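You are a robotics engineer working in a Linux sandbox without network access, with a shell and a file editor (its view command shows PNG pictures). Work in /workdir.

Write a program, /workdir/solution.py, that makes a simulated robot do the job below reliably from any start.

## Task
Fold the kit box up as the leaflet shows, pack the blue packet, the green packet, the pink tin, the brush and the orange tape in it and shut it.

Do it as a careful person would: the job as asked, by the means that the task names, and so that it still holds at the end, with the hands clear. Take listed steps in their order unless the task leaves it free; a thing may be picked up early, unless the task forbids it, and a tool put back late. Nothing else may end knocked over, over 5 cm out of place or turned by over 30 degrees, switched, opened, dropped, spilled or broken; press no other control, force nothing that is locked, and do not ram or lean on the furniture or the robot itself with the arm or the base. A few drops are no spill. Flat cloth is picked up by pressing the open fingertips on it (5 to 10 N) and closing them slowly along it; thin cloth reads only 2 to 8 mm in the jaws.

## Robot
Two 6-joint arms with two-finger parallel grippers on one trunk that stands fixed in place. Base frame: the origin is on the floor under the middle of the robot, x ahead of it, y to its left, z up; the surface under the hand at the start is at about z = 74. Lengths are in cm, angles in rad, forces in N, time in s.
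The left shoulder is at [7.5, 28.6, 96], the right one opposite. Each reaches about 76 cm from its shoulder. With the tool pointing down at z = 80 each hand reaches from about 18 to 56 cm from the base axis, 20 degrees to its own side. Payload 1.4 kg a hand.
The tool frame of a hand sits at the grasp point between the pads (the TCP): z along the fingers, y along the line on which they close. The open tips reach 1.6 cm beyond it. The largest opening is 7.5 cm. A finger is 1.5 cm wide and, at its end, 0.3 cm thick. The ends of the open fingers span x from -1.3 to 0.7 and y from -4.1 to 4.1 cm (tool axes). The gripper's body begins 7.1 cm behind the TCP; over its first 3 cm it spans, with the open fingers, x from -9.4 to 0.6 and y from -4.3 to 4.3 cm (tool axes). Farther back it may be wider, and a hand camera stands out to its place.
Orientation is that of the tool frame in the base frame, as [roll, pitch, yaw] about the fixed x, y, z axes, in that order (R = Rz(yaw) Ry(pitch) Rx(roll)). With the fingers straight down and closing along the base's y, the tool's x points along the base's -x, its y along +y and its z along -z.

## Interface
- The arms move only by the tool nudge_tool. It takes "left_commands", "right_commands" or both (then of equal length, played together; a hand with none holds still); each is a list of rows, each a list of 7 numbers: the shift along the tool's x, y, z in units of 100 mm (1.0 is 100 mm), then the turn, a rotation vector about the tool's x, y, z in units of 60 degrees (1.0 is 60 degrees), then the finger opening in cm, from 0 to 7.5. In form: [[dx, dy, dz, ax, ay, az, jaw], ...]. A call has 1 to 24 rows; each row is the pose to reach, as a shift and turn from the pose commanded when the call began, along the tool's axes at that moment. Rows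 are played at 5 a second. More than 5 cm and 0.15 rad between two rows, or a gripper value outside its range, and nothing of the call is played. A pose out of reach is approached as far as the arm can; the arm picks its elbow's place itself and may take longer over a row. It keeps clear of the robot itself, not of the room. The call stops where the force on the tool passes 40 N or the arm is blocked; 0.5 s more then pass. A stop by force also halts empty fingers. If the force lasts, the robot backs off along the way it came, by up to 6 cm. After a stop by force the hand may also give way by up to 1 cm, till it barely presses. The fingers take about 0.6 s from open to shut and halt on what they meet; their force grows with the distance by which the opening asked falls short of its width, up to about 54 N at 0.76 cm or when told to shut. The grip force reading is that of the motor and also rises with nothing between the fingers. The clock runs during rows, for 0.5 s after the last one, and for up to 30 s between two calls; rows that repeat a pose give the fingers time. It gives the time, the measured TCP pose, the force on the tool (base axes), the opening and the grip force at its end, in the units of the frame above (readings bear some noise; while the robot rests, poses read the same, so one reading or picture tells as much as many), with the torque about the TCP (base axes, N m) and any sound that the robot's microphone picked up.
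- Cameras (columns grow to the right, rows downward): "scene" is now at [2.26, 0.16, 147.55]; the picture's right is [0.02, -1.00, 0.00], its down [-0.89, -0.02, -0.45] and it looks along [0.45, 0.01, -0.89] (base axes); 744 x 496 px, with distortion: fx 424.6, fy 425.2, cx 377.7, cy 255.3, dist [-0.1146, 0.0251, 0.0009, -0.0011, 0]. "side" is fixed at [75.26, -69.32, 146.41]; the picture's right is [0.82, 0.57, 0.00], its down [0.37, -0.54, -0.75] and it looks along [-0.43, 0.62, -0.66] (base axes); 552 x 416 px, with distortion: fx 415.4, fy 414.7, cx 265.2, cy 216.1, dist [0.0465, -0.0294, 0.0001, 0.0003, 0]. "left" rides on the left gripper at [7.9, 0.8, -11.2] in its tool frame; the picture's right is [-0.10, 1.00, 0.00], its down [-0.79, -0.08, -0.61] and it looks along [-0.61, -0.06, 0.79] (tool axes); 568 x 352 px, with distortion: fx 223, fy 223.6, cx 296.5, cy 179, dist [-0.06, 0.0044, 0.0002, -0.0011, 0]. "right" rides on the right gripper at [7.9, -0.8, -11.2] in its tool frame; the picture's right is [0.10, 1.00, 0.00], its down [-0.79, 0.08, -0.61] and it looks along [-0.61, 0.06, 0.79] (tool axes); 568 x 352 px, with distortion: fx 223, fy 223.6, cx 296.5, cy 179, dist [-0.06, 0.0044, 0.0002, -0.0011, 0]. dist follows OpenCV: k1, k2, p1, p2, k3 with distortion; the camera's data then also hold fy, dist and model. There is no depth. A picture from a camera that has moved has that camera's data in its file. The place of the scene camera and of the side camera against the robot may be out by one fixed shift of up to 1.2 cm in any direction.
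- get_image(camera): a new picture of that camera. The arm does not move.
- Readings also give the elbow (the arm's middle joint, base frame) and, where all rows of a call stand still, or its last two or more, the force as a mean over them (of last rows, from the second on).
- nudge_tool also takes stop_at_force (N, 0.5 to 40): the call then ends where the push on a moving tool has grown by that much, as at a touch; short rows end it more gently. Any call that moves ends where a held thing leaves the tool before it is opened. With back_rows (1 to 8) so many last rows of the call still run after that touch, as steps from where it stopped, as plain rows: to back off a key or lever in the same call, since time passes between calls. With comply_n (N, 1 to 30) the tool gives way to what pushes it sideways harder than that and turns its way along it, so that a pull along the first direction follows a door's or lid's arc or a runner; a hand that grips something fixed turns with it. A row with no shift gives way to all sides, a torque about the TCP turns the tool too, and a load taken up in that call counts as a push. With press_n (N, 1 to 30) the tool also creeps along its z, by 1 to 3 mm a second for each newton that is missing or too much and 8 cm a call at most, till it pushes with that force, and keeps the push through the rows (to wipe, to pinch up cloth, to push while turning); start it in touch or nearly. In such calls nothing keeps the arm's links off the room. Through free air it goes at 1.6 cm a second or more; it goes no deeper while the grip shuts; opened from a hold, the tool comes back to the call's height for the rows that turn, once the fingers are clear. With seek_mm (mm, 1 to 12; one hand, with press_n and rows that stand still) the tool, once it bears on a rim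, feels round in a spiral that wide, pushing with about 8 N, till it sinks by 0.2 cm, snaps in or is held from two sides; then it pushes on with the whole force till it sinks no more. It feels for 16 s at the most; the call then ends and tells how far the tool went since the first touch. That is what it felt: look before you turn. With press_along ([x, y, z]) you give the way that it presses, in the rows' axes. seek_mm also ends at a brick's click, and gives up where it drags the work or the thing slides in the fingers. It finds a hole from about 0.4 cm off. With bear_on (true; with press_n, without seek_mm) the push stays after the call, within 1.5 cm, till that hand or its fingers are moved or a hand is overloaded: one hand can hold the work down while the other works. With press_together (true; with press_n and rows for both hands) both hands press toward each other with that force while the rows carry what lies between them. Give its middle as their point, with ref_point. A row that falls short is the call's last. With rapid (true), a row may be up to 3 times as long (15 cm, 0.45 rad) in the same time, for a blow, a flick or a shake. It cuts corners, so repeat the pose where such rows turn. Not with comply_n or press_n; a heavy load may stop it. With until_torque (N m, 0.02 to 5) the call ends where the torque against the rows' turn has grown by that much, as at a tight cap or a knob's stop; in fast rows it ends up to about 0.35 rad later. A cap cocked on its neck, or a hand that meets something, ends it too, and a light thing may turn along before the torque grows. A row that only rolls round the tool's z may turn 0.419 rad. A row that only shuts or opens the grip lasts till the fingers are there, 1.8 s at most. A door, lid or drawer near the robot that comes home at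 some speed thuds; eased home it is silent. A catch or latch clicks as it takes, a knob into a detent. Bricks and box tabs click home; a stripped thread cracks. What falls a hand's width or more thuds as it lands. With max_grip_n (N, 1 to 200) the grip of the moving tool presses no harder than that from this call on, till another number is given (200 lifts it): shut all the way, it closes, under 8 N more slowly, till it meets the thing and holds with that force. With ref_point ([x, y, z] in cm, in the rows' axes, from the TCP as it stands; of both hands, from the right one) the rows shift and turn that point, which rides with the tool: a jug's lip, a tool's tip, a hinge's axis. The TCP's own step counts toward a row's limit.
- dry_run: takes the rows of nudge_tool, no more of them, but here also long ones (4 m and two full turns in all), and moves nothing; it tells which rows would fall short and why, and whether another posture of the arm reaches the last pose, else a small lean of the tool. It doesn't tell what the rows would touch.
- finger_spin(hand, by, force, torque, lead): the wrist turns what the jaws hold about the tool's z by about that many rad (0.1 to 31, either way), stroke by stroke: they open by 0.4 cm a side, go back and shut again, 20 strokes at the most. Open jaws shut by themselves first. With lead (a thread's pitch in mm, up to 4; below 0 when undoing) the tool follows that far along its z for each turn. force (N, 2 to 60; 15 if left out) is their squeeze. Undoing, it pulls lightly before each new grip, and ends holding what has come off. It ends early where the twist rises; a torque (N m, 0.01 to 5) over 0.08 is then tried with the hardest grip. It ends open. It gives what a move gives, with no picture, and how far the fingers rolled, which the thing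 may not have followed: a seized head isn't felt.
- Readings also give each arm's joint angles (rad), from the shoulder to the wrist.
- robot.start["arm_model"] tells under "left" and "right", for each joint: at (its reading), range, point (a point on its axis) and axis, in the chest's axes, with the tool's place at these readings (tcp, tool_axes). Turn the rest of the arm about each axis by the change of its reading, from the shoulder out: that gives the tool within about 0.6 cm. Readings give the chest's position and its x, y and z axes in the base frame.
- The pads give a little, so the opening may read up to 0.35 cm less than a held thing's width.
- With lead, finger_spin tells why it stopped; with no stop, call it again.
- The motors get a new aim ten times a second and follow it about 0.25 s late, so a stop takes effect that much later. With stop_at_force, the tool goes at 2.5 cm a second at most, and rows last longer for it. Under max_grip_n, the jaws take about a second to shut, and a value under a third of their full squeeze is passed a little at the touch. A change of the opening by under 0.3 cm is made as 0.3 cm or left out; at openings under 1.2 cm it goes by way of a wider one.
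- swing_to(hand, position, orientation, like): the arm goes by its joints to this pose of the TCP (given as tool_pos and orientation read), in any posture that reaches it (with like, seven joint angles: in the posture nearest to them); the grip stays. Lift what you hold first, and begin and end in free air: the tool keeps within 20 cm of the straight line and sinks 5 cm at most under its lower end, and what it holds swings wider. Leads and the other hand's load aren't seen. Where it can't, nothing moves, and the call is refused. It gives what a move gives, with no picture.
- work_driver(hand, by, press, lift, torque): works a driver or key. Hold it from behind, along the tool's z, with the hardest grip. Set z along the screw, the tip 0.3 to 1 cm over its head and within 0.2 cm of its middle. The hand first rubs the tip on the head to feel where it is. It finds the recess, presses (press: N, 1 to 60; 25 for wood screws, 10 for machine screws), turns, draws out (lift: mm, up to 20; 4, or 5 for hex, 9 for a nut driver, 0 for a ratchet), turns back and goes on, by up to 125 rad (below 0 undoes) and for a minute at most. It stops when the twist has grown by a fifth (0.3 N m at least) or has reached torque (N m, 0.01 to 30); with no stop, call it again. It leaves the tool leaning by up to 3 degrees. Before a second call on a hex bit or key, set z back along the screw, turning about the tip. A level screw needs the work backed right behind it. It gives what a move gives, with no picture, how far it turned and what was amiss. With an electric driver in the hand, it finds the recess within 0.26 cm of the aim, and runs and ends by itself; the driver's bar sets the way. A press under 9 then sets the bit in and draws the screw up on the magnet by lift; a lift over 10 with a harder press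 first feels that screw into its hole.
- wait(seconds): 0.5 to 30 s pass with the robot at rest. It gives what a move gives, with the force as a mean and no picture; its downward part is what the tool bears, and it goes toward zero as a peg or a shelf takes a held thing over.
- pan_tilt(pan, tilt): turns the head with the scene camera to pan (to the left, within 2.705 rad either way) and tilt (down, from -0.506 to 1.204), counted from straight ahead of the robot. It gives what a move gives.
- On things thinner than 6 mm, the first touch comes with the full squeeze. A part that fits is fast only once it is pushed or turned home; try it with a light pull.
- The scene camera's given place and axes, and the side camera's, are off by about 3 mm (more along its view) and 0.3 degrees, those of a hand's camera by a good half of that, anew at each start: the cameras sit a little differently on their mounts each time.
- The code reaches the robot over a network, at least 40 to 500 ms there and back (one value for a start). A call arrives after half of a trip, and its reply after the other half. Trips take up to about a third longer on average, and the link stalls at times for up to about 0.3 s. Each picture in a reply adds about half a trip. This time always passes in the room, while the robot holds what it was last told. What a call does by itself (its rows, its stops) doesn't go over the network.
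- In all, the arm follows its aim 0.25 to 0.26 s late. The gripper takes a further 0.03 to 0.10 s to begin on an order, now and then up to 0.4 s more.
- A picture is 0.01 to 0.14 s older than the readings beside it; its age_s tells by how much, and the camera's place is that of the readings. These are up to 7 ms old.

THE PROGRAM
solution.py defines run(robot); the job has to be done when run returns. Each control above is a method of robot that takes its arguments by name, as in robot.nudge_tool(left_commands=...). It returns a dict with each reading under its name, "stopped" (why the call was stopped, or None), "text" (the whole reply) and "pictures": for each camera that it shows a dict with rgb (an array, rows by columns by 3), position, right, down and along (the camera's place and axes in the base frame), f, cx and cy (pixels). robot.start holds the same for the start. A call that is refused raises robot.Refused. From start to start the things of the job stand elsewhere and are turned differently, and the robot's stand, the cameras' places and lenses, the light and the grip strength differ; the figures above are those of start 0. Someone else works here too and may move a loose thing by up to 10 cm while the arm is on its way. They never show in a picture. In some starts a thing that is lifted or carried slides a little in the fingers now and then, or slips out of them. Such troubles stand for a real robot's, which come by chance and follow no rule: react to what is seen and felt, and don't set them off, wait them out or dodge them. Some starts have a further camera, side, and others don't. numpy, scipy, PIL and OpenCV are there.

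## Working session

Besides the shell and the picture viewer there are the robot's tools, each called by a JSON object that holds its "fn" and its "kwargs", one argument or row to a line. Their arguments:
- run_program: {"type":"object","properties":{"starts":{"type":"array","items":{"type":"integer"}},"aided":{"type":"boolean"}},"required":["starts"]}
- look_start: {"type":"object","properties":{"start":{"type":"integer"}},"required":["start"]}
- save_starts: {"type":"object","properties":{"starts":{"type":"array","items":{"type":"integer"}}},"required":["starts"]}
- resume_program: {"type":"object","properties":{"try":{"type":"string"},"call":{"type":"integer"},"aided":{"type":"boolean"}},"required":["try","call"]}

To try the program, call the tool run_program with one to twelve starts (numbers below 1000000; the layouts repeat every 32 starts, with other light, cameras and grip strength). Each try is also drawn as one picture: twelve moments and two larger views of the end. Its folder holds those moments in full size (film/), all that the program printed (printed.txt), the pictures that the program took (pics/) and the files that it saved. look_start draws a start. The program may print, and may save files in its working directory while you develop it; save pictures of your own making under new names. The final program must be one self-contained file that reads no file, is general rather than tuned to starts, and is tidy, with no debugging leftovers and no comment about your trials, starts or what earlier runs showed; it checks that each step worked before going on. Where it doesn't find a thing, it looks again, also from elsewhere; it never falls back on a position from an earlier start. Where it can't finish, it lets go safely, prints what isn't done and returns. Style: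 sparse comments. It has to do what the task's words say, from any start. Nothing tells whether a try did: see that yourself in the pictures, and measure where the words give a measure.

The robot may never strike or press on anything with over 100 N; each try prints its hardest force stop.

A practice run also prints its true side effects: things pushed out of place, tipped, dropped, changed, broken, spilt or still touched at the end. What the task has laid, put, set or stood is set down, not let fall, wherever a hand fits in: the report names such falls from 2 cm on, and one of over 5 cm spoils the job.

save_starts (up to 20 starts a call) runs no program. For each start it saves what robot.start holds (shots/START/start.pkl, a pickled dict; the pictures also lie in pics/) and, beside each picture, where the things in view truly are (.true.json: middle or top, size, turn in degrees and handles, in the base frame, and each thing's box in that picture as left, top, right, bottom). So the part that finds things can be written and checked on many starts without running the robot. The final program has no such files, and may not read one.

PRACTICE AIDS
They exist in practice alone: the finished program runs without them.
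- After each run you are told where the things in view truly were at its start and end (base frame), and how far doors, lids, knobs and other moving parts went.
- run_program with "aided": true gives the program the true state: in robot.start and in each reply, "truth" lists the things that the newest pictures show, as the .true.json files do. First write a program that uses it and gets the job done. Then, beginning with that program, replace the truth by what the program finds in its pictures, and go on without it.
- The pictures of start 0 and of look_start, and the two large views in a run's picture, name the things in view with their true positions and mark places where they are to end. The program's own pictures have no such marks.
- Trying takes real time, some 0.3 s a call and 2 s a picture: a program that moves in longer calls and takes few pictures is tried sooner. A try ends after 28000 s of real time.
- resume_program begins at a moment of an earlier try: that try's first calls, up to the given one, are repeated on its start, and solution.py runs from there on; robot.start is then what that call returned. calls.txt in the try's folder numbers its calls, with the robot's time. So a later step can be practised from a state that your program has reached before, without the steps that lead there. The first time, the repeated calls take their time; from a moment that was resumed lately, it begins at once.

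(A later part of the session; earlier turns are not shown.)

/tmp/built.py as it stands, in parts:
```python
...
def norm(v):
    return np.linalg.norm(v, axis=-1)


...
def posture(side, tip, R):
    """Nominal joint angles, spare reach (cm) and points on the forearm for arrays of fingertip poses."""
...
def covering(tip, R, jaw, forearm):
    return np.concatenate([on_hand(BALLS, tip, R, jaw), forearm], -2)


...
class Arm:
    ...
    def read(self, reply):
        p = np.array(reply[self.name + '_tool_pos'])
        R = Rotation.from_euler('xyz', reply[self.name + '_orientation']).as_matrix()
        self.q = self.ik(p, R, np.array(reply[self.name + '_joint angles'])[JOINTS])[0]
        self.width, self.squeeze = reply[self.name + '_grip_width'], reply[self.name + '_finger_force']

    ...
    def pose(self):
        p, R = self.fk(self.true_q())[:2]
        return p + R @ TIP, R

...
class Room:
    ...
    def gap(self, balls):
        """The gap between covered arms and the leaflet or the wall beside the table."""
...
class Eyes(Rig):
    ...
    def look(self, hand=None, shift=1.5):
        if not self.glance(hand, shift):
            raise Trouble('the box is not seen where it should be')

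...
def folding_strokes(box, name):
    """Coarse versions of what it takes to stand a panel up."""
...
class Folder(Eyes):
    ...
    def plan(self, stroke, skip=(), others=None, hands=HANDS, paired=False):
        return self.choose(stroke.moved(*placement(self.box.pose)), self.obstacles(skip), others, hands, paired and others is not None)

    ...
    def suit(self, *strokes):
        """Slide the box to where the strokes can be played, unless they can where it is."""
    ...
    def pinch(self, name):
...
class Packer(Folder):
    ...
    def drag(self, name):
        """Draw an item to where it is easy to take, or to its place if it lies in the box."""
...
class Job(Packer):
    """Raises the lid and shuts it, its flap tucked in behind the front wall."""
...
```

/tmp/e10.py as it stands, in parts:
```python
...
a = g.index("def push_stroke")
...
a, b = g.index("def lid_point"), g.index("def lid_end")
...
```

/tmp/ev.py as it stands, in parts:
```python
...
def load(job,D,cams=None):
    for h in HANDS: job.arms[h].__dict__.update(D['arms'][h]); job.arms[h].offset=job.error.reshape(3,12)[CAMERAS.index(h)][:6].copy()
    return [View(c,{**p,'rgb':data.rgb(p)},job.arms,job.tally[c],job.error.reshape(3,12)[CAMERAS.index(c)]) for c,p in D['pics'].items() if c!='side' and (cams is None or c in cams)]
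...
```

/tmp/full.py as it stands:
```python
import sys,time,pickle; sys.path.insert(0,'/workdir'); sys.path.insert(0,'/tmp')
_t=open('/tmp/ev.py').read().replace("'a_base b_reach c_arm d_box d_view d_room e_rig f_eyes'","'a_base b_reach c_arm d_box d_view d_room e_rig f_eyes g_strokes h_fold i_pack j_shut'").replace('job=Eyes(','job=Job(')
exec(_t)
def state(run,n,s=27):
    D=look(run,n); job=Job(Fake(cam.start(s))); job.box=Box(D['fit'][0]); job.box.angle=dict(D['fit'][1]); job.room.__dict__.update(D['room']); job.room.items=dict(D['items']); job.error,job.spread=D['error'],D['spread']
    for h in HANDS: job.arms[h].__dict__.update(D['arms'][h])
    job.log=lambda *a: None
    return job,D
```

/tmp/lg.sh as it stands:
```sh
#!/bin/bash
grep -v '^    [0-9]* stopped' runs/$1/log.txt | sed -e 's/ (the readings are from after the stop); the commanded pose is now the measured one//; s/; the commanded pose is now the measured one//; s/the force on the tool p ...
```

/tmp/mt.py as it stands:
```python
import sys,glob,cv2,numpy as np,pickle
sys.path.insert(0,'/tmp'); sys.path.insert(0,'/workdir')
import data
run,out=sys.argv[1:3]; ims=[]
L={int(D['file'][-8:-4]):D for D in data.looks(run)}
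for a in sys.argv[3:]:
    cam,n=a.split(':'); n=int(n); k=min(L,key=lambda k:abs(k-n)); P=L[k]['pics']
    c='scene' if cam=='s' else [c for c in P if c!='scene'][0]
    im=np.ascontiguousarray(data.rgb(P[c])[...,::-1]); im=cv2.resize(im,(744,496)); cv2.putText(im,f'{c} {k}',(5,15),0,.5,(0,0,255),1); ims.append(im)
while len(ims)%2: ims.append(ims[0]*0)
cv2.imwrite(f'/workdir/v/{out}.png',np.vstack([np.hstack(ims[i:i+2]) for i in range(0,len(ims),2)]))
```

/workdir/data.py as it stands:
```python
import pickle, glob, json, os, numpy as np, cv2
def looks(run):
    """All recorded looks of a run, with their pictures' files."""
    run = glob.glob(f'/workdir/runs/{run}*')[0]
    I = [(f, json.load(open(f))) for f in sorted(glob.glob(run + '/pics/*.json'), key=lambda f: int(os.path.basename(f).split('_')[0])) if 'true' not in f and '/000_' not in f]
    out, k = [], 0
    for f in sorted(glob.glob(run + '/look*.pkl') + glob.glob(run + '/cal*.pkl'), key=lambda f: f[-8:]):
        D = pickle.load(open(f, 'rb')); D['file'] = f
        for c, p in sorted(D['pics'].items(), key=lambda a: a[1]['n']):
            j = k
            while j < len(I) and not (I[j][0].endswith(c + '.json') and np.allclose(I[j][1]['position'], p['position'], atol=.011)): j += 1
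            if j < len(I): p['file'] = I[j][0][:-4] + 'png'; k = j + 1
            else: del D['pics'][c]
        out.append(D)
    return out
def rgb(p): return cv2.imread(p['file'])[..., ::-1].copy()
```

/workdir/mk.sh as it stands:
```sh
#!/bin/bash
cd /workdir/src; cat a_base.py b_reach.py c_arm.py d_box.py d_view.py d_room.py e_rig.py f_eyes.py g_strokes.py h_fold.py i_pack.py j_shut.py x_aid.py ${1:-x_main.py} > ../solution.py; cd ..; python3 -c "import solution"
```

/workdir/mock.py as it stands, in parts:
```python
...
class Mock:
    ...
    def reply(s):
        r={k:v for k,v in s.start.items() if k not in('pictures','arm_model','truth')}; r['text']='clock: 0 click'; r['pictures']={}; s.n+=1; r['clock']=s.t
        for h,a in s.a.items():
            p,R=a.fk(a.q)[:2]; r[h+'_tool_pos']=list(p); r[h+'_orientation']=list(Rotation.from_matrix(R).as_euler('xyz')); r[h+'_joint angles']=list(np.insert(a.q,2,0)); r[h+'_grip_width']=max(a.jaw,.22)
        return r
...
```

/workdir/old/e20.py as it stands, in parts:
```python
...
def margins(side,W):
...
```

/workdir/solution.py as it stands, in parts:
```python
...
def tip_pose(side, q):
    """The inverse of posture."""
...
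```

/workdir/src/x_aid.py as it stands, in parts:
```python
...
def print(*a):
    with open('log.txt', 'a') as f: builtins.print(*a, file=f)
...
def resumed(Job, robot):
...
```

```bash
cd /workdir; cat > /tmp/mont.py <<'EOF'
import cv2,numpy as np
def mont(ims,cols,path,scale=1,labels=None):
    h=max(i.shape[0] for i in ims); w=max(i.shape[1] for i in ims); out=np.zeros((h*-(-len(ims)//cols),w*cols,3),np.uint8)
    for k,i in enumerate(ims):
        y,x=k//cols*h,k%cols*w; out[y:y+i.shape[0],x:x+i.shape[1]]=i
        if labels: cv2.putText(out,str(labels[k]),(x+5,y+15),0,.5,(0,0,255),1)
    cv2.imwrite(path,cv2.resize(out,None,fx=scale,fy=scale))
EOF
python3 - <<'EOF'
exec(open('/tmp/full.py').read())
job,D=state('109_start53',680)
name='pink tin'
class Stop(Exception): pass
def sight(plan,name):
    print(plan.hand,plan.margin,plan.margins.round(1))
    for k in plan.keys: print(k[0].round(1),k[1][:,2].round(2),k[1][:,0].round(2),k[3].round(1),posture(plan.arm.side,k[0],k[1])[0].round(2),posture(plan.arm.side,k[0],k[1])[1].round(1))
    raise Stop
job.sight=sight
try: job.drag(name)
except Stop: pass
print(job.room.leaflet, job.room.items)
EOF
grep -a "68[0-9]\|69[0-9]" runs/109_start53/log.txt | head -5 | cut -c1-300; grep -a "^6[89]" runs/109_start53/forces.txt | cut -c1-300 | head
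```

```text
right 1.7283901923719114 [ 1.7  4.9  2.5 10.   9.  24.4  8.2 15.7  7.1]
[62.4 -1.7 82.1] [ 0.48  0.48 -0.74] [ 0.13 -0.87 -0.48] [0. 0. 0.] [ 0.46  0.97  1.15  0.31  1.35 -1.03] 5.0
[64.3  0.2 76.9] [ 0.48  0.48 -0.74] [ 0.13 -0.87 -0.48] [0. 0. 0.] [ 0.48  1.18  0.96  0.29  1.36 -1.02] 2.9
[64.3  0.2 76.1] [ 0.48  0.48 -0.74] [ 0.13 -0.87 -0.48] [-0.  -0.  -4.5] [ 0.48  1.19  0.96  0.27  1.36 -1.02] 3.0
[ 57.  -17.3  76.1] [ 0.48  0.48 -0.74] [ 0.13 -0.87 -0.48] [-0.8 -1.8 -4.5] [ 0.18  0.75  1.84 -0.09  1.18 -1.25] 15.3
[ 57.  -17.3  76.1] [ 0.48  0.48 -0.74] [ 0.13 -0.87 -0.48] [0. 0. 0.] [ 0.18  0.75  1.84 -0.09  1.18 -1.25] 15.3
[ 57.  -17.3  82.1] [ 0.48  0.48 -0.74] [ 0.13 -0.87 -0.48] [0. 0. 0.] [ 0.18  0.61  1.8   0.09  1.18 -1.25] 14.5
[58.65 31.51  0.19] {'pink tin': array([64.29,  0.22,  6.94]), 'orange tape': array([34.59, 64.27,  0.29]), 'brush': array([24.02, 59.65,  1.37]), 'blue packet': array([36.45,  1.7 ,  1.57]), 'green packet': array([46.08,  2.47, -1.57])}
332 691s ear r m0.2 front ear+ [170.] 0.32 | [ 32.   7. -10.] [-0.4  0.1  0.7]  s+ 80/80 fe+ 93/75 s- 81/84
680 1408s packed None green packet [4.4 4.5] | [42. -2.  0.] [-0.3  0.   0.4]  be+ 81/85
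    684 stopped in row 11 (right hand): the force on the tool passed its limit at 40 N (the readings are from after the stop); the commanded pose is now the measured one
691 1428s review None | [42. -2.  0.] [-0.4  0.   0.4]  
```

```bash
cd /workdir; /tmp/lg.sh 109_start41 170 | sed -n '/checkpoint wings/,$p' | head -32; grep -a "leant" runs/109_start41/log.txt | cut -c1-400;  grep -a "leant" runs/109_start*/log.txt | cut -c1-100
```

```text
checkpoint wings call 792
803 1743s carry r m5.6 blue packet 12 1.12 4.45 4.45 [-5.6 3.8 0.4] | [43 0 2.] [-0.3 -0.5 -0.1] fla 54~60
807 1747s packed None blue packet [-5.6 3.8] | [43 0 2.] [-0.3 -0.5 -0.1] 
818 1776s carry r m6.2 green packet 24 0.4 3.93 3.93 [4.4 4.1 0.4] | [42 0 2.] [-0.4 -0.6 -0.2] 
822 1780s packed None green packet [4.3 4.2] | [43 0 2.] [-0.4 -0.6 -0.1] w- 96~94
833 1808s carry r m1.1 pink tin 12 2.37 4.49 4.49 [3 -3.1 0.4] | [43 0 2.] [-0.3 -0.5 -0.1] 
837 1812s packed None pink tin [3 -2.8] | [43 0 2.] [-0.3 -0.5 -0.1] 
848 1844s carry l m1.5 brush 34 -0.65 3.0 2.92 [-0.3 3.4 1.4] | [43 0 2.] [-0.1 -0.6 -0.3] 
852 1848s packed None brush [-0.2 3.7] | [43 0 2.] [-0.2 -0.6 -0.2] 
 853 the left forearm leant on something, up to 7 N
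 856 the left forearm leant on something, up to 12 N / stopped in row 7 (left hand): the arm was blocked
packing the orange tape: the left arm stopped in row 7 (left hand): the arm was blocked
 859 the left forearm leant on something, up to 17 N
863 1869s review None | [43 0 2.] [-0.3 -0.5 -0.1] 
 865 the left forearm leant on something, up to 30 N / stopped in row 10 (left hand): the arm was blocked
packing the orange tape: the left arm stopped in row 10 (left hand): the arm was blocked
 866 the left forearm leant on something, up to 7 N
872 1884s review None | [43 0 2.] [-0.3 -0.5 -0.1] 
 879 the left forearm leant on something, up to 23 N
packing the orange tape: missed the orange tape
 880 the left forearm leant on something, up to 14 N
 881 the left forearm leant on something, up to 4 N
 882 the left forearm leant on something, up to 6 N
885 1916s review None | [43 0 2.] [-0.3 -0.5 -0.1] 
896 1940s carry l m2.2 orange tape 12 1.45 4.84 4.84 [-4.1 -3.1 1.1] | [43 0 2.] [-0.1 -0.6 -0 ] 
900 1944s packed None orange tape [-4.1 -3.5] | [43 0 2.] [-0.2 -0.7 0.1] 
packing the brush: the brush is not under the hand
909 1966s review None | [43 0 2.] [-0.4 -0.5 -0 ] 
packing the brush: the brush is not under the hand
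925 1994s review None | [43 0 2.] [-0.4 -0.5 -0.1] 
packing the brush: the brush is not under the hand
942 2023s review None | [43 0 2.] [-0.4 -0.5 -0.1] 
    853 the left forearm leant on something, up to 7 N
    856 the left forearm leant on something, up to 12 N / stopped in row 7 (left hand): the arm was blocked; the commanded pose is now the measured one
    859 the left forearm leant on something, up to 17 N
    865 the left forearm leant on something, up to 30 N / stopped in row 10 (left hand): the arm was blocked; the commanded pose is now the measured one
    866 the left forearm leant on something, up to 7 N
    879 the left forearm leant on something, up to 23 N
    880 the left forearm leant on something, up to 14 N
    881 the left forearm leant on something, up to 4 N
    882 the left forearm leant on something, up to 6 N
runs/109_start41/log.txt:    853 the left forearm leant on something, up to 7 N
runs/109_start41/log.txt:    856 the left forearm leant on something, up to 12 N / stopped in row 7 
runs/109_start41/log.txt:    859 the left forearm leant on something, up to 17 N
runs/109_start41/log.txt:    865 the left forearm leant on something, up to 30 N / stopped in row 10
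runs/109_start41/log.txt:    866 the left forearm leant on something, up to 7 N
runs/109_start41/log.txt:    879 the left forearm leant on something, up to 23 N
runs/109_start41/log.txt:    880 the left forearm leant on something, up to 14 N
runs/109_start41/log.txt:    881 the left forearm leant on something, up to 4 N
runs/109_start41/log.txt:    882 the left forearm leant on something, up to 6 N
runs/109_start57/log.txt:    147 the left forearm leant on something, up to 15 N
runs/109_start57/log.txt:    148 the left forearm leant on something, up to 5 N
runs/109_start57/log.txt:    149 the left forearm leant on something, up to 5 N
runs/109_start57/log.txt:    150 the left forearm leant on something, up to 7 N
runs/109_start57/log.txt:    151 the left forearm leant on something, up to 13 N
```

```bash
cd /workdir; python3 /tmp/mt.py 109_start41 a s:855 h:855 s:878 h:878; /tmp/lg.sh 109_start57 170 | sed -n '1,22p'; head -1 runs/109_start41/log.txt;  python3 - <<'EOF'
exec(open('/tmp/full.py').read())
for run,ns in (('109_start41',(855,875,878,890)),('109_start57',(147,150))):
  L=look(run,0)
  for n in ns:
    k=min(L,key=lambda k:abs(k-n)); job,D=state(run,k); a=job.arms['left']; tip,R=a.pose()
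    b=covering(tip,R,3.,posture(1,tip,R)[2]); print(run,k,'tip',tip.round(1),'q',a.q.round(2),'left',job.room.left,'gap',job.room.gap(b).round(1)); print(b[-6:].round(1).tolist(), job.room.leaflet)
EOF
```

```text
42 65s cal None [33.5 103.2 -56 60 ] [76.9 10.3 -11.1] {'blue ': 0.3, 'green': 0.2, 'pink ': 0.1, 'orang': 0.5, 'brush': 0.4} | [53 -7 27.] 
checkpoint cal call 43
58 103s pinch l m0.8 side- [32.] [3.8 1.4 3.8 0 ] | [53 -7 27.] 
71 127s pinch l m0.5 side- [26.] [3.9 1.5 3.9 0.1] | [53 -7 27.] 
84 152s pinch l m0.1 side- [32.] [3.9 0.9 3.8 0.1] | [53 -6 27.] 
97 178s slide r m3.0 [52.9 -6.5 0.5] [46.9 -12.5 0.5] | [49 -11 27.] 
110 210s pinch r m2.0 side- [26.] [5.2 19 4.7 19.9] | [49 -11 26.] s- 8/8
123 239s pinch r m2.0 side- [26.] [5.2 19.9 4.6 20.9] | [49 -11 26.] s- 12/12
136 268s pinch r m2.0 side- [26.] [5.2 20 4.5 20.8] | [49 -12 26.] s- 14/15
folding the side-: the panel is not between the fingers
 147 the left forearm leant on something, up to 15 N
 148 the left forearm leant on something, up to 5 N
 149 the left forearm leant on something, up to 5 N
 150 the left forearm leant on something, up to 7 N
 151 the left forearm leant on something, up to 13 N
154 308s review None | [49 -10 33.] 
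folding the side-: the panel is not between the fingers
168 339s review None | [49 -10 33.] 
180 358s slide r m4.9 [48.7 -9.7 0.6] [46.7 -12.7 0.6] | [48 -12 34.] 
folding the side-: the panel is not between the fingers
195 394s review None | [48 -12 34.] 
folding the side-: the panel is not between the fingers
43 67s cal None [ 24.2  94.5 -51.   65.8] [65.6  6.5  7.7] {'blue ': 0.1, 'green': 0.2, 'pink ': 0.2, 'orang': 0.2, 'brush': 0.9} | [45.  5. 38.] [-0.4 -0.2 -0.4]  
109_start41 855 tip [35.6 56.8 83. ] q [-0.71  0.56  1.65  0.79  1.45 -0.97] left 65.75 gap 2.2
[[39.7, 59.8, 102.5], [35.2, 55.8, 109.1], [30.8, 52.0, 111.4], [26.4, 48.1, 113.8], [22.1, 44.2, 116.2], [17.7, 40.4, 118.6]] [65.61  6.49  0.13]
109_start41 873 tip [23.5 41.9 97. ] q [-0.57 -0.25  2.01  1.17  1.61 -0.08] left 65.75 gap 16.6
[[28.0, 45.0, 116.8], [22.7, 41.4, 123.0], [17.5, 37.8, 122.6], [12.3, 34.3, 122.2], [7.1, 30.8, 121.9], [1.9, 27.2, 121.5]] [65.61  6.49  0.13]
109_start41 877 tip [36.3 54.8 83. ] q [-0.69  0.59  1.6   0.99  1.79  1.57] left 65.75 gap 3.0
[[39.7, 59.0, 101.5], [36.2, 55.9, 109.1], [31.7, 52.1, 111.4], [27.2, 48.2, 113.7], [22.8, 44.4, 116.0], [18.3, 40.6, 118.2]] [65.61  6.49  0.13]
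109_start41 889 tip [33.4 54.9 81.9] q [-0.72  0.5   1.79  0.66  1.58 -0.17] left 65.75 gap 3.1
[[37.7, 59.0, 101.6], [33.1, 54.7, 107.9], [28.9, 51.0, 110.8], [24.8, 47.2, 113.7], [20.6, 43.4, 116.5], [16.5, 39.6, 119.4]] [65.61  6.49  0.13]
109_start57 140 tip [24.3 40.4 91.2] q [-0.8  -0.22  2.23  1.    1.21 -0.2 ] left 60.0 gap 7.3
[[24.4, 49.0, 109.8], [20.1, 44.6, 116.2], [15.8, 40.2, 117.6], [11.5, 35.7, 118.9], [7.2, 31.3, 120.3], [3.0, 26.9, 121.6]] [76.91 10.29 -0.19]
109_start57 154 tip [25.4 40.6 91.2] q [-0.78 -0.18  2.21  0.97  1.2  -0.19] left 60.0 gap 7.0
[[25.2, 49.3, 109.8], [20.8, 44.8, 116.2], [16.5, 40.5, 117.6], [12.1, 36.1, 119.0], [7.8, 31.8, 120.4], [3.4, 27.4, 121.8]] [76.91 10.29 -0.19]
```

View /workdir/v/a.png

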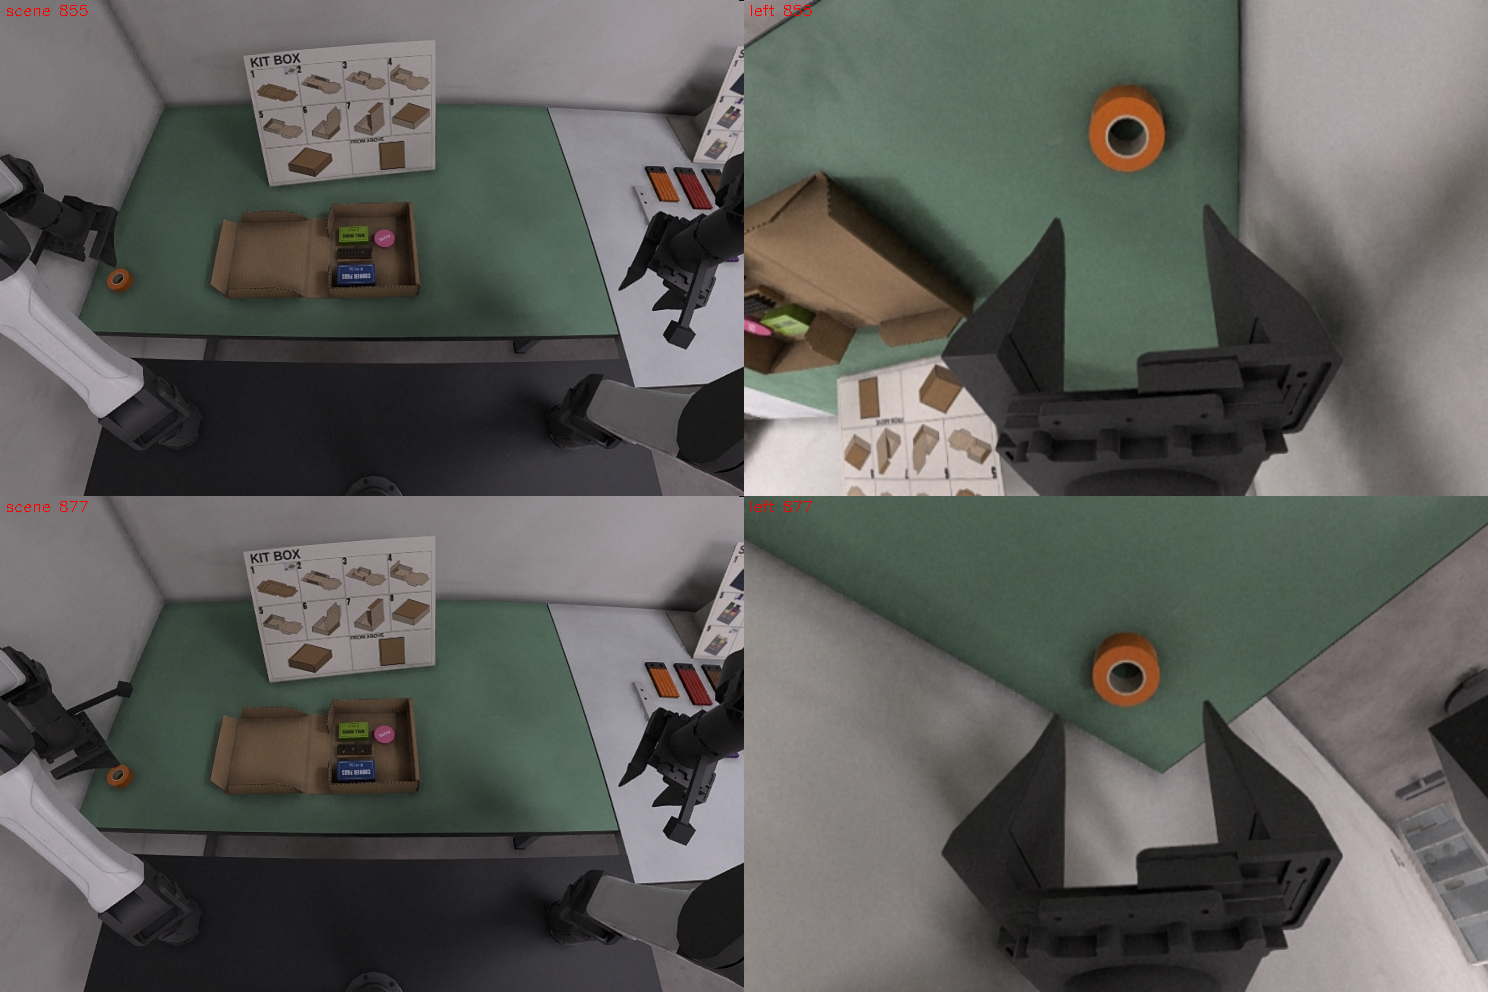

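```bash
cd /workdir; python3 /tmp/mt.py 109_start57 a s:136 s:140 h:140 s:154; sed -n '137,156p' runs/109_start57/calls.txt | tr '\n' ';'; grep -a "^1[345][0-9] " runs/109_start57/forces.txt | cut -c1-220
```

```text
137 275.0 s nudge_tool;138 280.0 s nudge_tool;139 280.3 s get_image;140 280.7 s get_image;141 282.8 s nudge_tool;142 284.6 s nudge_tool;143 286.2 s nudge_tool;144 288.0 s nudge_tool;145 289.9 s nudge_tool;146 291.3 s nudge_tool;147 293.7 s nudge_tool;148 295.1 s nudge_tool;149 296.9 s nudge_tool;150 299.3 s nudge_tool;151 301.2 s nudge_tool;152 306.8 s nudge_tool;153 307.8 s nudge_tool;154 308.1 s get_image;155 314.6 s nudge_tool;156 316.8 s nudge_tool;131 r plan [ -4.2  -2.1 -24.8] read [ 4.5  0.8 26.5] felt [ -8.8  -3.3 -25.5] q [0.2 1.  1.2 1.3 1.8 1.3] tip [ 40.8 -24.5  76. ] z [-0.4 -0.3 -0.9] w 4.5 
132 r plan [ -4.2  -2.1 -24.8] read [ 4.1  2.4 25.5] felt [ -8.8  -3.2 -25.4] q [0.2 1.  1.2 1.3 1.8 1.3] tip [ 40.4 -24.7  76.1] z [-0.4 -0.3 -0.9] w 5.3 
142 r plan [ 0.  0. -3.] read [-13.    3.4  19.4] felt [ 5.5 -0.8 -8.7] q [ 0.6  0.6  2.6 -0.5  2.1 -1.5] tip [ 38.6 -24.8  75. ] z [ 0.6 -0.2 -0.8] w 2.0 
```

View /workdir/v/a.png

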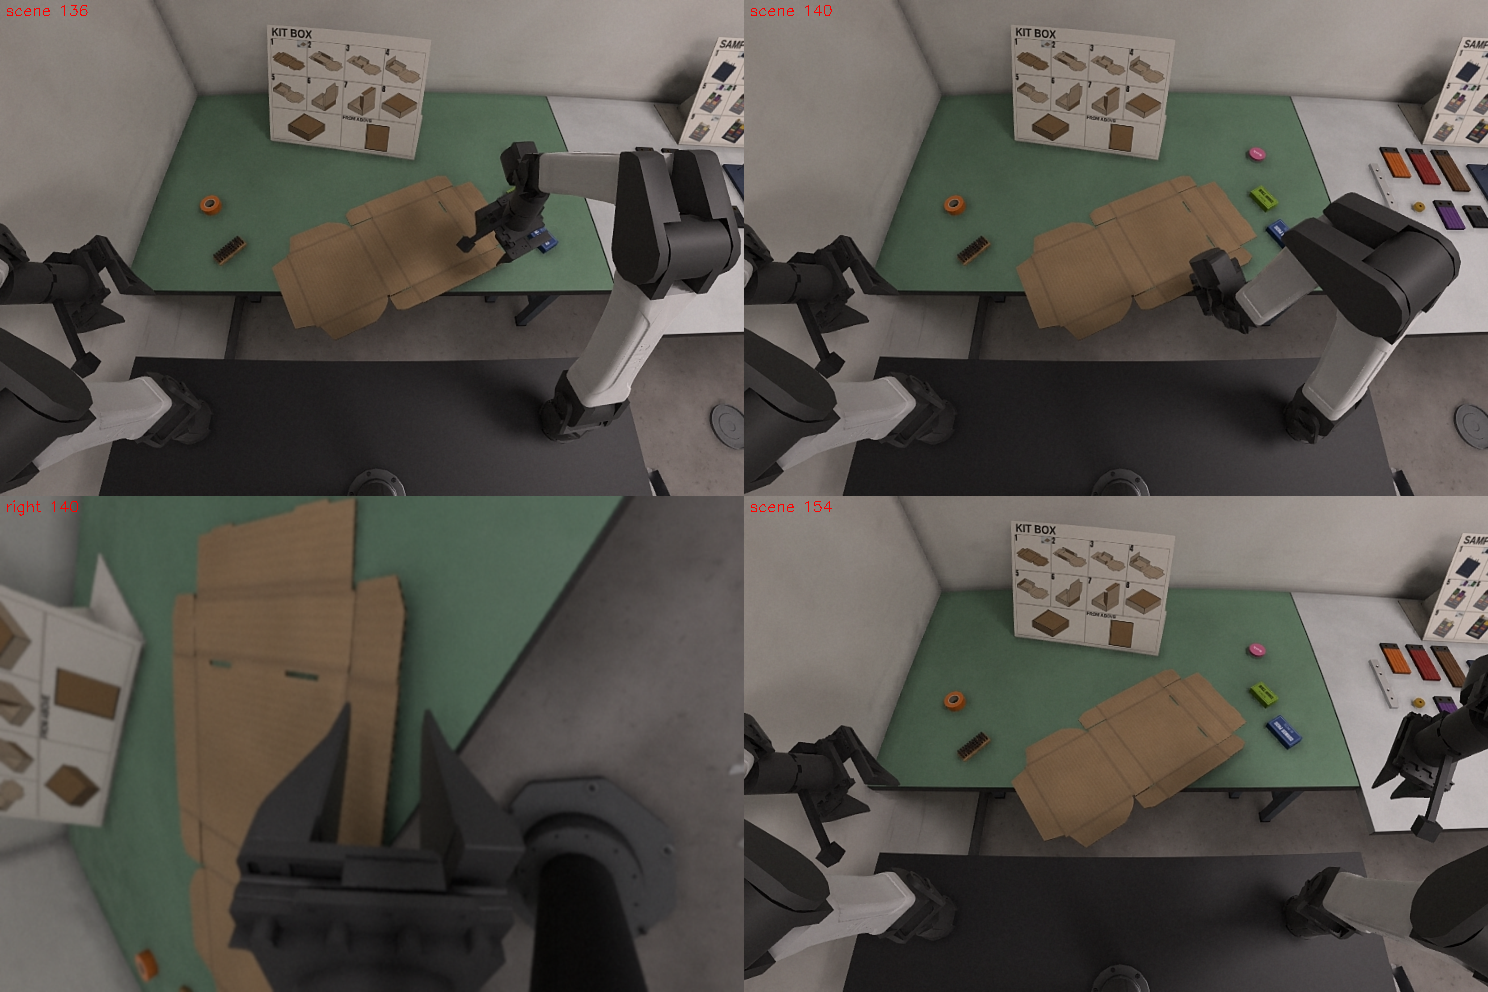

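```bash
cd /workdir; python3 - <<'EOF'
exec(open('/tmp/full.py').read())
L=look('109_start57',0)
for k in sorted(L):
    if 70<k<200:
        a=L[k]['arms']['left']; print(k,a['q'].round(2),a['cmd'].round(2),a['way'].round(2),a['jaw'],tip_pose(1,a['way'])[0].round(1))
import pickle
C=pickle.load(open('/workdir/ck/109_start57_cal.pkl','rb')); print(C['room']['left'],C['start']['chest position'])
EOF
sed -n '/^def tip_pose/,/^def cov/p' runs/109_start57/solution.py | head -3; grep -n "def park" -A12 runs/109_start57/solution.py
```

```text
71 [ 0.9   0.61  1.28  0.5   1.56 -0.29] [ 0.88  0.85  1.2   0.67  1.55 -0.28] [ 0.87  0.85  1.23  0.64  1.53 -0.23] 7.5 [ 40.3 -10.1  81.5]
74 [ 0.88  0.51  1.53  0.37  1.54 -0.31] [ 0.84  0.72  1.47  0.53  1.51 -0.3 ] [ 0.85  0.73  1.5   0.5   1.52 -0.25] 6.54558622150292 [38.7 -6.8 80.4]
84 [ 0.88  0.48  1.53  0.39  1.54 -0.32] [ 0.86  0.71  1.46  0.56  1.54 -0.3 ] [ 0.85  0.71  1.48  0.53  1.52 -0.25] 7.5 [38.7 -6.8 81.4]
89 [-0.8  -0.21  2.22  0.99  1.22 -0.2 ] [-0.62 -0.25  1.99  1.27  1.59 -0.02] [-0.61 -0.26  2.01  1.19  1.57  0.  ] 7.5 [23.3 42.1 97.1]
97 [-0.8  -0.21  2.22  1.    1.22 -0.2 ] [-0.62 -0.25  1.99  1.27  1.59 -0.02] [-0.61 -0.26  2.01  1.19  1.57  0.  ] 7.5 [23.3 42.1 97.1]
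100 [-0.8  -0.21  2.22  1.    1.22 -0.2 ] [-0.62 -0.25  1.99  1.27  1.59 -0.02] [-0.61 -0.26  2.01  1.19  1.57  0.  ] 7.5 [23.3 42.1 97.1]
110 [-0.8  -0.21  2.23  1.    1.21 -0.2 ] [-0.62 -0.25  1.99  1.27  1.59 -0.02] [-0.61 -0.26  2.01  1.19  1.57  0.  ] 7.5 [23.3 42.1 97.1]
113 [-0.8  -0.21  2.23  1.    1.21 -0.2 ] [-0.62 -0.25  1.99  1.27  1.59 -0.02] [-0.61 -0.26  2.01  1.19  1.57  0.  ] 7.5 [23.3 42.1 97.1]
123 [-0.8  -0.21  2.23  1.    1.21 -0.2 ] [-0.62 -0.25  1.99  1.27  1.59 -0.02] [-0.61 -0.26  2.01  1.19  1.57  0.  ] 7.5 [23.3 42.1 97.1]
126 [-0.8  -0.21  2.23  1.    1.21 -0.2 ] [-0.62 -0.25  1.99  1.27  1.59 -0.02] [-0.61 -0.26  2.01  1.19  1.57  0.  ] 7.5 [23.3 42.1 97.1]
136 [-0.8  -0.22  2.23  1.    1.21 -0.2 ] [-0.62 -0.25  1.99  1.27  1.59 -0.02] [-0.61 -0.26  2.01  1.19  1.57  0.  ] 7.5 [23.3 42.1 97.1]
140 [-0.8  -0.22  2.23  1.    1.21 -0.2 ] [-0.62 -0.25  1.99  1.27  1.59 -0.02] [-0.61 -0.26  2.01  1.19  1.57  0.  ] 7.5 [23.3 42.1 97.1]
154 [-0.78 -0.18  2.21  0.97  1.2  -0.19] [-0.6  -0.22  1.99  1.23  1.59 -0.02] [-0.61 -0.26  2.01  1.19  1.57  0.  ] 7.5 [23.3 42.1 97.1]
158 [ 1.29  0.86  1.28 -0.03  2.4  -0.43] [ 1.27  1.09  1.2   0.27  2.32 -0.25] [ 1.26  1.04  1.25  0.25  2.29 -0.2 ] 3.5194622343677553 [ 35.  -18.7  78.5]
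168 [-0.8  -0.2   2.21  1.01  1.19 -0.19] [-0.62 -0.25  1.99  1.27  1.57 -0.02] [-0.61 -0.26  2.01  1.19  1.57  0.  ] 3.0 [23.3 42.1 97.1]
171 [-0.8  -0.21  2.21  1.01  1.19 -0.19] [-0.62 -0.25  1.99  1.27  1.57 -0.02] [-0.61 -0.26  2.01  1.19  1.57  0.  ] 3.0 [23.3 42.1 97.1]
180 [-0.8  -0.21  2.21  1.01  1.19 -0.2 ] [-0.62 -0.25  1.99  1.27  1.57 -0.02] [-0.61 -0.26  2.01  1.19  1.57  0.  ] 3.0 [23.3 42.1 97.1]
185 [ 1.31  0.95  1.12  0.07  2.43 -0.4 ] [ 1.29  1.17  1.03  0.38  2.34 -0.22] [ 1.28  1.12  1.08  0.36  2.3  -0.17] 3.5105892852243343 [ 34.4 -20.8  78.5]
195 [-0.8  -0.2   2.21  1.    1.19 -0.2 ] [-0.62 -0.25  1.99  1.27  1.57 -0.02] [-0.61 -0.26  2.01  1.19  1.57  0.  ] 3.0 [23.3 42.1 97.1]
199 [ 1.27  0.88  1.17  0.11  2.28 -0.32] [ 1.25  1.11  1.08  0.38  2.2  -0.17] [ 1.24  1.06  1.14  0.35  2.17 -0.12] 3.785060523963211 [ 34.8 -20.5  78.6]
60.0 [-0.02, -0.0, 95.99]
def tip_pose(side, q):
    """The inverse of posture."""
    turn, lift, bend, pitch, yaw, roll = np.moveaxis(q, -1, 0)
962:    def park(self, arm, others=None):
963-        """Draw an arm back, clear of where the other one is and is going."""
964-        turn, reach = grid((-10, 5, 20, 35, 50), (21, 26))
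965-        out = along(np.cos(turn * DEG), EX) + along(arm.side * np.sin(turn * DEG), EY)
966-        stroke = Stroke([key(vec(6, 30 * arm.side, 97) + along(reach, out), frame(.2 * out - EZ, -out), arm.jaw)],
967-                        cost=abs(turn - 35) / 50 + reach / 100)
968-        there = self.arms[OTHER[arm.name]].balls()
969-        plan = self.choose(stroke, others=there if others is None else np.vstack([there, others]), hands=[arm.name])
970-        if norm(arm.planned()[0] - plan.keys[0][0]) > 1:
971-            self.travel(arm, plan.keys[0])
972-
973-    def begin(self, plan):
974-        self.park(self.arms[OTHER[plan.hand]], plan.balls())
```

```bash
cd /workdir; python3 - <<'EOF'
import pickle,glob,numpy as np
for run in sorted(glob.glob('/workdir/runs/109_start*')):
    bad={'left':[],'right':[]}
    for f in sorted(glob.glob(run+'/look*.pkl')):
        D=pickle.load(open(f,'rb'))
        for h,a in D['arms'].items():
            e=abs(a['q']-a['cmd']).max()
            if e>.07 and np.linalg.norm(a['force'])<1: bad[h].append((int(f[-8:-4]),round(float(e),2)))
    print(run[-7:],{h:(len(b),b[:4],b[-1:]) for h,b in bad.items() if b})
EOF
head -8 runs/109_start57/log.txt | cut -c1-300; sed -n '40,58p' runs/109_start57/calls.txt | tr '\n' ';'
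```

```text
start36 {}
start38 {}
start41 {}
start45 {}
start48 {}
start53 {}
start57 {'left': (24, [(58, 0.24), (61, 0.27), (71, 0.24), (74, 0.22)], [(212, 0.38)])}
start61 {}
start62 {}
start63 {}
42 65s cal None [ 33.5 103.2 -56.   60. ] [ 76.9  10.3 -11.1] {'blue ': 0.3, 'green': 0.2, 'pink ': 0.1, 'orang': 0.5, 'brush': 0.4} | [53. -7. 27.]   
checkpoint cal call 43
58 103s pinch l m0.8 side- [32.] [3.8 1.4 3.8 0. ] | [53. -7. 27.]   
71 127s pinch l m0.5 side- [26.] [3.9 1.5 3.9 0.1] | [53. -7. 27.]   
84 152s pinch l m0.1 side- [32.] [3.9 0.9 3.8 0.1] | [53. -6. 27.]   
97 178s slide r m3.0 [52.9 -6.5  0.5] [ 46.9 -12.5   0.5] | [ 49. -11.  27.]   
110 210s pinch r m2.0 side- [26.] [ 5.2 19.   4.7 19.9] | [ 49. -11.  26.]   s- 8/8
123 239s pinch r m2.0 side- [26.] [ 5.2 19.9  4.6 20.9] | [ 49. -11.  26.]   s- 12/12
40 64.9 s nudge_tool;41 65.2 s get_image;42 65.6 s get_image;43 67.4 s wait;44 72.5 s nudge_tool;45 78.2 s nudge_tool;46 79.2 s nudge_tool;47 79.6 s get_image;48 80.1 s get_image;49 82.4 s nudge_tool;50 85.8 s nudge_tool;51 88.5 s nudge_tool;52 94.2 s nudge_tool;53 96.1 s nudge_tool;54 97.4 s nudge_tool;55 99.8 s nudge_tool;56 102.6 s nudge_tool;57 102.9 s get_image;58 103.4 s get_image;
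```

```bash
cd /workdir; cat > /tmp/p12.py <<'EOF'
class Trial(Dev, Job):
    def note(self, reply):
        Job.note(self, reply); a = self.arms['left']
        np.set_printoptions(precision=2)
        print(self.robot.n, a.q, a.cmd, [l for l in reply['text'].split('\n') if not l.startswith(('left_', 'right_', 'chest', 'head', 'clock', 'truth', 'stops so far')) and l])
        return reply

def run(robot):
    job, at = resumed(Trial, robot)
    job.suit(*folding_strokes(job.box, 'side-'))
    job.pinch('side-')
EOF
./mk.sh /tmp/p12.py
```

```text
(no output)
```

{"fn": "resume_program", "kwargs": {
  "try": "109_start57",
  "call": 43,
  "aided": true
}}

```text
start 57: the program crashed; ended at 87 s after 8 calls; force stops 0; side effects: wj kit left side is still touched; picture: runs/117_start57/film.png
truly, at the start (base frame, cm): kit box middle [52.4, -6.8, 74.1], turned 28.0 degrees; blue packet middle [48.2, -40.0, 74.9], turned 32.0 degrees; kit box inside top [52.3, -6.7, 74.3], turned 28.0 degrees; green packet middle [59.6, -37.2, 74.9], turned -148.0 degrees; pink tin middle [75.1, -38.5, 74.8], turned 47.0 degrees; brush middle [44.3, 35.1, 74.9], turned 137.0 degrees; orange tape middle [57.6, 42.8, 74.9], turned 95.0 degrees; kit box left lid wing middle [31.2, 8.4, 74.1], turned to 0.0 degrees (shut 90.0, open 0.0); kit box left back ear middle [35.7, -2.4, 74.1], turned to 0.0 degrees (shut 90.0, open 0.0); kit box lid middle [41.7, 13.5, 74.1], turned to -0.0 degrees (shut 90.0, open 0.0); kit box back wall middle [46.9, 3.6, 74.1], turned to -0.0 degrees (shut 90.0, open 0.0); kit box lid flap middle [36.7, 23.0, 74.1], turned to 0.0 degrees (shut 90.0, open 0.0); kit box left side middle [41.1, -12.7, 74.1], turned to 0.0 degrees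 (shut 90.0, open 0.0); kit box right lid wing middle [51.9, 19.2, 74.1], turned to 0.0 degrees (shut 90.0, open 0.0); kit box right back ear middle [58.2, 9.4, 74.1], turned to 0.0 degrees (shut 90.0, open 0.0); kit box right side middle [63.6, -0.9, 74.1], turned to 0.0 degrees (shut 90.0, open 0.0)
truly, at the end (base frame, cm): kit box middle [52.1, -6.9, 74.1], turned 28.0 degrees; blue packet middle [48.2, -40.0, 74.9], turned 32.0 degrees; kit box inside top [52.1, -6.8, 74.3], turned 28.0 degrees; green packet middle [59.6, -37.2, 74.9], turned -148.0 degrees; pink tin middle [75.1, -38.5, 74.8], turned 47.0 degrees; brush middle [44.3, 35.1, 74.9], turned 137.0 degrees; orange tape middle [57.6, 42.8, 74.9], turned 95.0 degrees; kit box left back ear middle [35.5, -2.5, 74.2], turned to 0.4 degrees (shut 90.0, open 0.0); kit box left side middle [40.9, -12.8, 74.2], turned to 0.8 degrees (shut 90.0, open 0.0); kit box back wall middle [46.7, 3.5, 74.2], turned to 0.1 degrees (shut 90.0, open 0.0); kit box left lid wing middle [31.0, 8.2, 74.2], turned to 0.0 degrees (shut 90.0, open 0.0); kit box left front ear middle [46.4, -23.2, 74.2], turned to -0.0 degrees (shut 90.0, open 0.0); kit box lid middle [41.5, 13.4, 74.2], turned to -0.2 degrees (shut 90.0, open 0.0); kit box front wall middle [57.6, -17.3, 74.2], turned to 0.3 degrees (shut 90.0, open 0.0); kit box wall top middle [58.9, -19.8, 74.2], turned to -0.0 degrees (shut 90.0, open 0.0); kit box right back ear middle [57.9, 9.3, 74.2], turned to 0.1 degrees (shut 90.0, open 0.0)
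truly, parts that move: kit box left lid wing turns from 90 (shut) to 0 (open) degrees: 0 at the start, 0 to 0 on the way, 0 at the end; kit box left back ear turns from 90 (shut) to 0 (open) degrees: 0 at the start, 0 to 0.4 on the way, 0.4 at the end; kit box lid turns from 90 (shut) to 0 (open) degrees: -0 at the start, -0.2 to -0 on the way, -0.2 at the end; kit box back wall turns from 90 (shut) to 0 (open) degrees: -0 at the start, -0 to 0.2 on the way, 0.1 at the end; kit box lid flap turns from 90 (shut) to 0 (open) degrees: 0 at the start, 0 to 0 on the way, 0 at the end; kit box left side turns from 90 (shut) to 0 (open) degrees: 0 at the start, 0 to 1.3 on the way, 0.8 at the end; kit box right lid wing turns from 90 (shut) to 0 (open) degrees: 0 at the start, 0 to 0 on the way, 0 at the end; kit box right back ear turns from 90 (shut) to 0 (open) degrees: 0 at the start, 0 to 0.1 on the way, 0.1 at the end
Traceback (most recent call last):
  File "solution.py", line 2276, in run
    job.pinch('side-')
    ~~~~~~~~~^^^^^^^^^
  File "solution.py", line 1640, in pinch
    self.grip(arm, keys[6][2], 21, hold=3)
    ~~~~~~~~~^^^^^^^^^^^^^^^^^^^^^^^^^^^^^
  File "solution.py", line 876, in grip
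    self.play(arm, [arm.cmd], [jaw], hold=hold, max_grip_n=force)
    ~~~~~~~~~^^^^^^^^^^^^^^^^^^^^^^^^^^^^^^^^^^^^^^^^^^^^^^^^^^^^
  File "solution.py", line 2219, in play
    return super().play(arm, aims, jaws, *more, **options)
           ~~~~~~~~~~~~^^^^^^^^^^^^^^^^^^^^^^^^^^^^^^^^^^^
  File "solution.py", line 844, in play
    raise Trouble(f"the {arm.name} arm {reply['stopped']}")
<run_path>.Trouble: the left arm stopped in row 1 (left hand): the arm was blocked (hand on something outside); the commanded pose is now the measured one
```

```bash
cd /workdir; cut -c1-400 runs/117_start57/log.txt | head -30
```

```text
resumed /workdir/ck/109_start57_cal.pkl
44 [-0.61 -0.24  1.99  1.26  1.58 -0.03] [-0.62 -0.25  1.99  1.27  1.57 -0.03] ["right joints allow a turn about the tool's z of: [2.269, -2.094]"]
45 [ 0.87  0.85  1.28  0.74  1.54 -0.27] [ 0.88  0.87  1.25  0.73  1.55 -0.28] ["left joints allow a turn about the tool's z of: [1.745, -2.443]"]
46 [ 0.88  0.85  1.28  0.73  1.54 -0.27] [ 0.88  0.87  1.25  0.73  1.55 -0.28] ["left joints allow a turn about the tool's z of: [1.745, -2.443]"]
49 [ 0.88  0.94  1.33  0.6   1.55 -0.27] [ 0.88  0.96  1.33  0.59  1.55 -0.27] ["left joints allow a turn about the tool's z of: [1.745, -2.443]"]
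50 [ 0.87  0.96  1.33  0.61  1.54 -0.27] [ 0.85  1.14  1.43  0.7   1.52 -0.26] ["left joints allow a turn about the tool's z of: [1.745, -2.443]"]
    51 stopped in row 1 (left hand): the arm was blocked (hand on something outside); the commanded pose is now the measured one
51 [ 0.87  0.94  1.32  0.59  1.54 -0.27] [ 0.85  1.14  1.43  0.7   1.52 -0.26] ["left joints allow a turn about the tool's z of: [1.745, -2.443]", 'stopped in row 1 (left hand): the arm was blocked (hand on something outside); the commanded pose is now the measured one']
```

```bash
cd /workdir; grep -a "^[456][0-9] " runs/109_start57/forces.txt | cut -c1-220 | head; grep -ah -o "stopped in row [0-9]* ([a-z ]*): [^;]*\|^    [0-9]* [a-z][a-z ]*" runs/109_start*/log.txt | sed 's/[0-9]\+/N/g' | sort | uniq -c | sort -rn | head -20
```

```text
50 l plan [  2.7   1.4 -28. ] read [-0.9 -1.4 29.2] felt [  0.4   1.3 -28.3] q [ 0.9  1.   1.3  0.6  1.5 -0.3] tip [37.7 -7.2 74.2] z [ 0.2 -0.2 -1. ] w 5.6 
51 l plan [  2.7   1.4 -28. ] read [ 1.2 -0.7  0.9] felt [  1.1   0.7 -30.9] q [ 0.9  0.9  1.3  0.6  1.5 -0.3] tip [38.4 -8.  75.4] z [ 0.2 -0.3 -0.9] w 3.8 
53 l plan [ -5.1  -2.7 -23.6] read [-3.9  2.1 -0.3] felt [ -8.7  -5.1 -27. ] q [ 0.7  1.2  0.7  1.1  1.  -0.4] tip [ 38.7 -10.9  79. ] z [-0.3 -0.5 -0.8] w 3.8 
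54 l plan [ -5.1  -2.7 -23.6] read [-2.1  1.3  0.6] felt [ -8.9  -5.  -27.2] q [ 0.7  1.2  0.7  1.1  1.  -0.4] tip [ 38.6 -10.9  79.1] z [-0.3 -0.5 -0.8] w 4.6 
63 l plan [  2.7   1.4 -28. ] read [-1.1  0.1  3.6] felt [  1.6  -0.1 -33.4] q [ 0.9  1.   1.3  0.6  1.5 -0.3] tip [39.4 -9.5 75.4] z [ 0.2 -0.3 -0.9] w 5.5 
64 l plan [  2.7   1.4 -28. ] read [-1.9  0.7  2.9] felt [  1.5  -0.3 -33.5] q [ 0.9  1.   1.3  0.6  1.5 -0.3] tip [39.6 -9.3 75.4] z [ 0.2 -0.3 -0.9] w 3.9 
66 l plan [ -4.2  -2.1 -24.8] read [-3.6  3.   1.1] felt [ -7.5  -4.6 -27.1] q [ 0.7  1.2  0.8  1.   1.  -0.3] tip [ 38.3 -11.7  77.6] z [-0.2 -0.5 -0.8] w 3.9 
67 l plan [ -4.2  -2.1 -24.8] read [-3.2  2.3  0.4] felt [ -7.5  -4.7 -27.1] q [ 0.7  1.2  0.8  1.   1.  -0.3] tip [ 38.3 -11.6  77.6] z [-0.2 -0.5 -0.8] w 4.6 
     66     N stopped in row 
     28 stopped in row N (left hand): the force on the tool passed its limit at N N (the readings are from after the stop)
     14     N the left forearm leant on something
     10 stopped in row N (right hand): the force on the tool passed its limit at N N (the readings are from after the stop)
      9 stopped in row N (right hand): the arm was blocked
      9     N heard
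      8 stopped in row N (right hand): the arm was blocked (hand on something outside)
      6 stopped in row N (left hand): the arm was blocked (hand on something outside)
      4 stopped in row N (right hand): the held thing left the tool
      4 stopped in row N (left hand): the arm was blocked
      2     N right hand out of reach
      1 stopped in row N (left hand): the held thing left the tool
      1     N left hand out of reach
```

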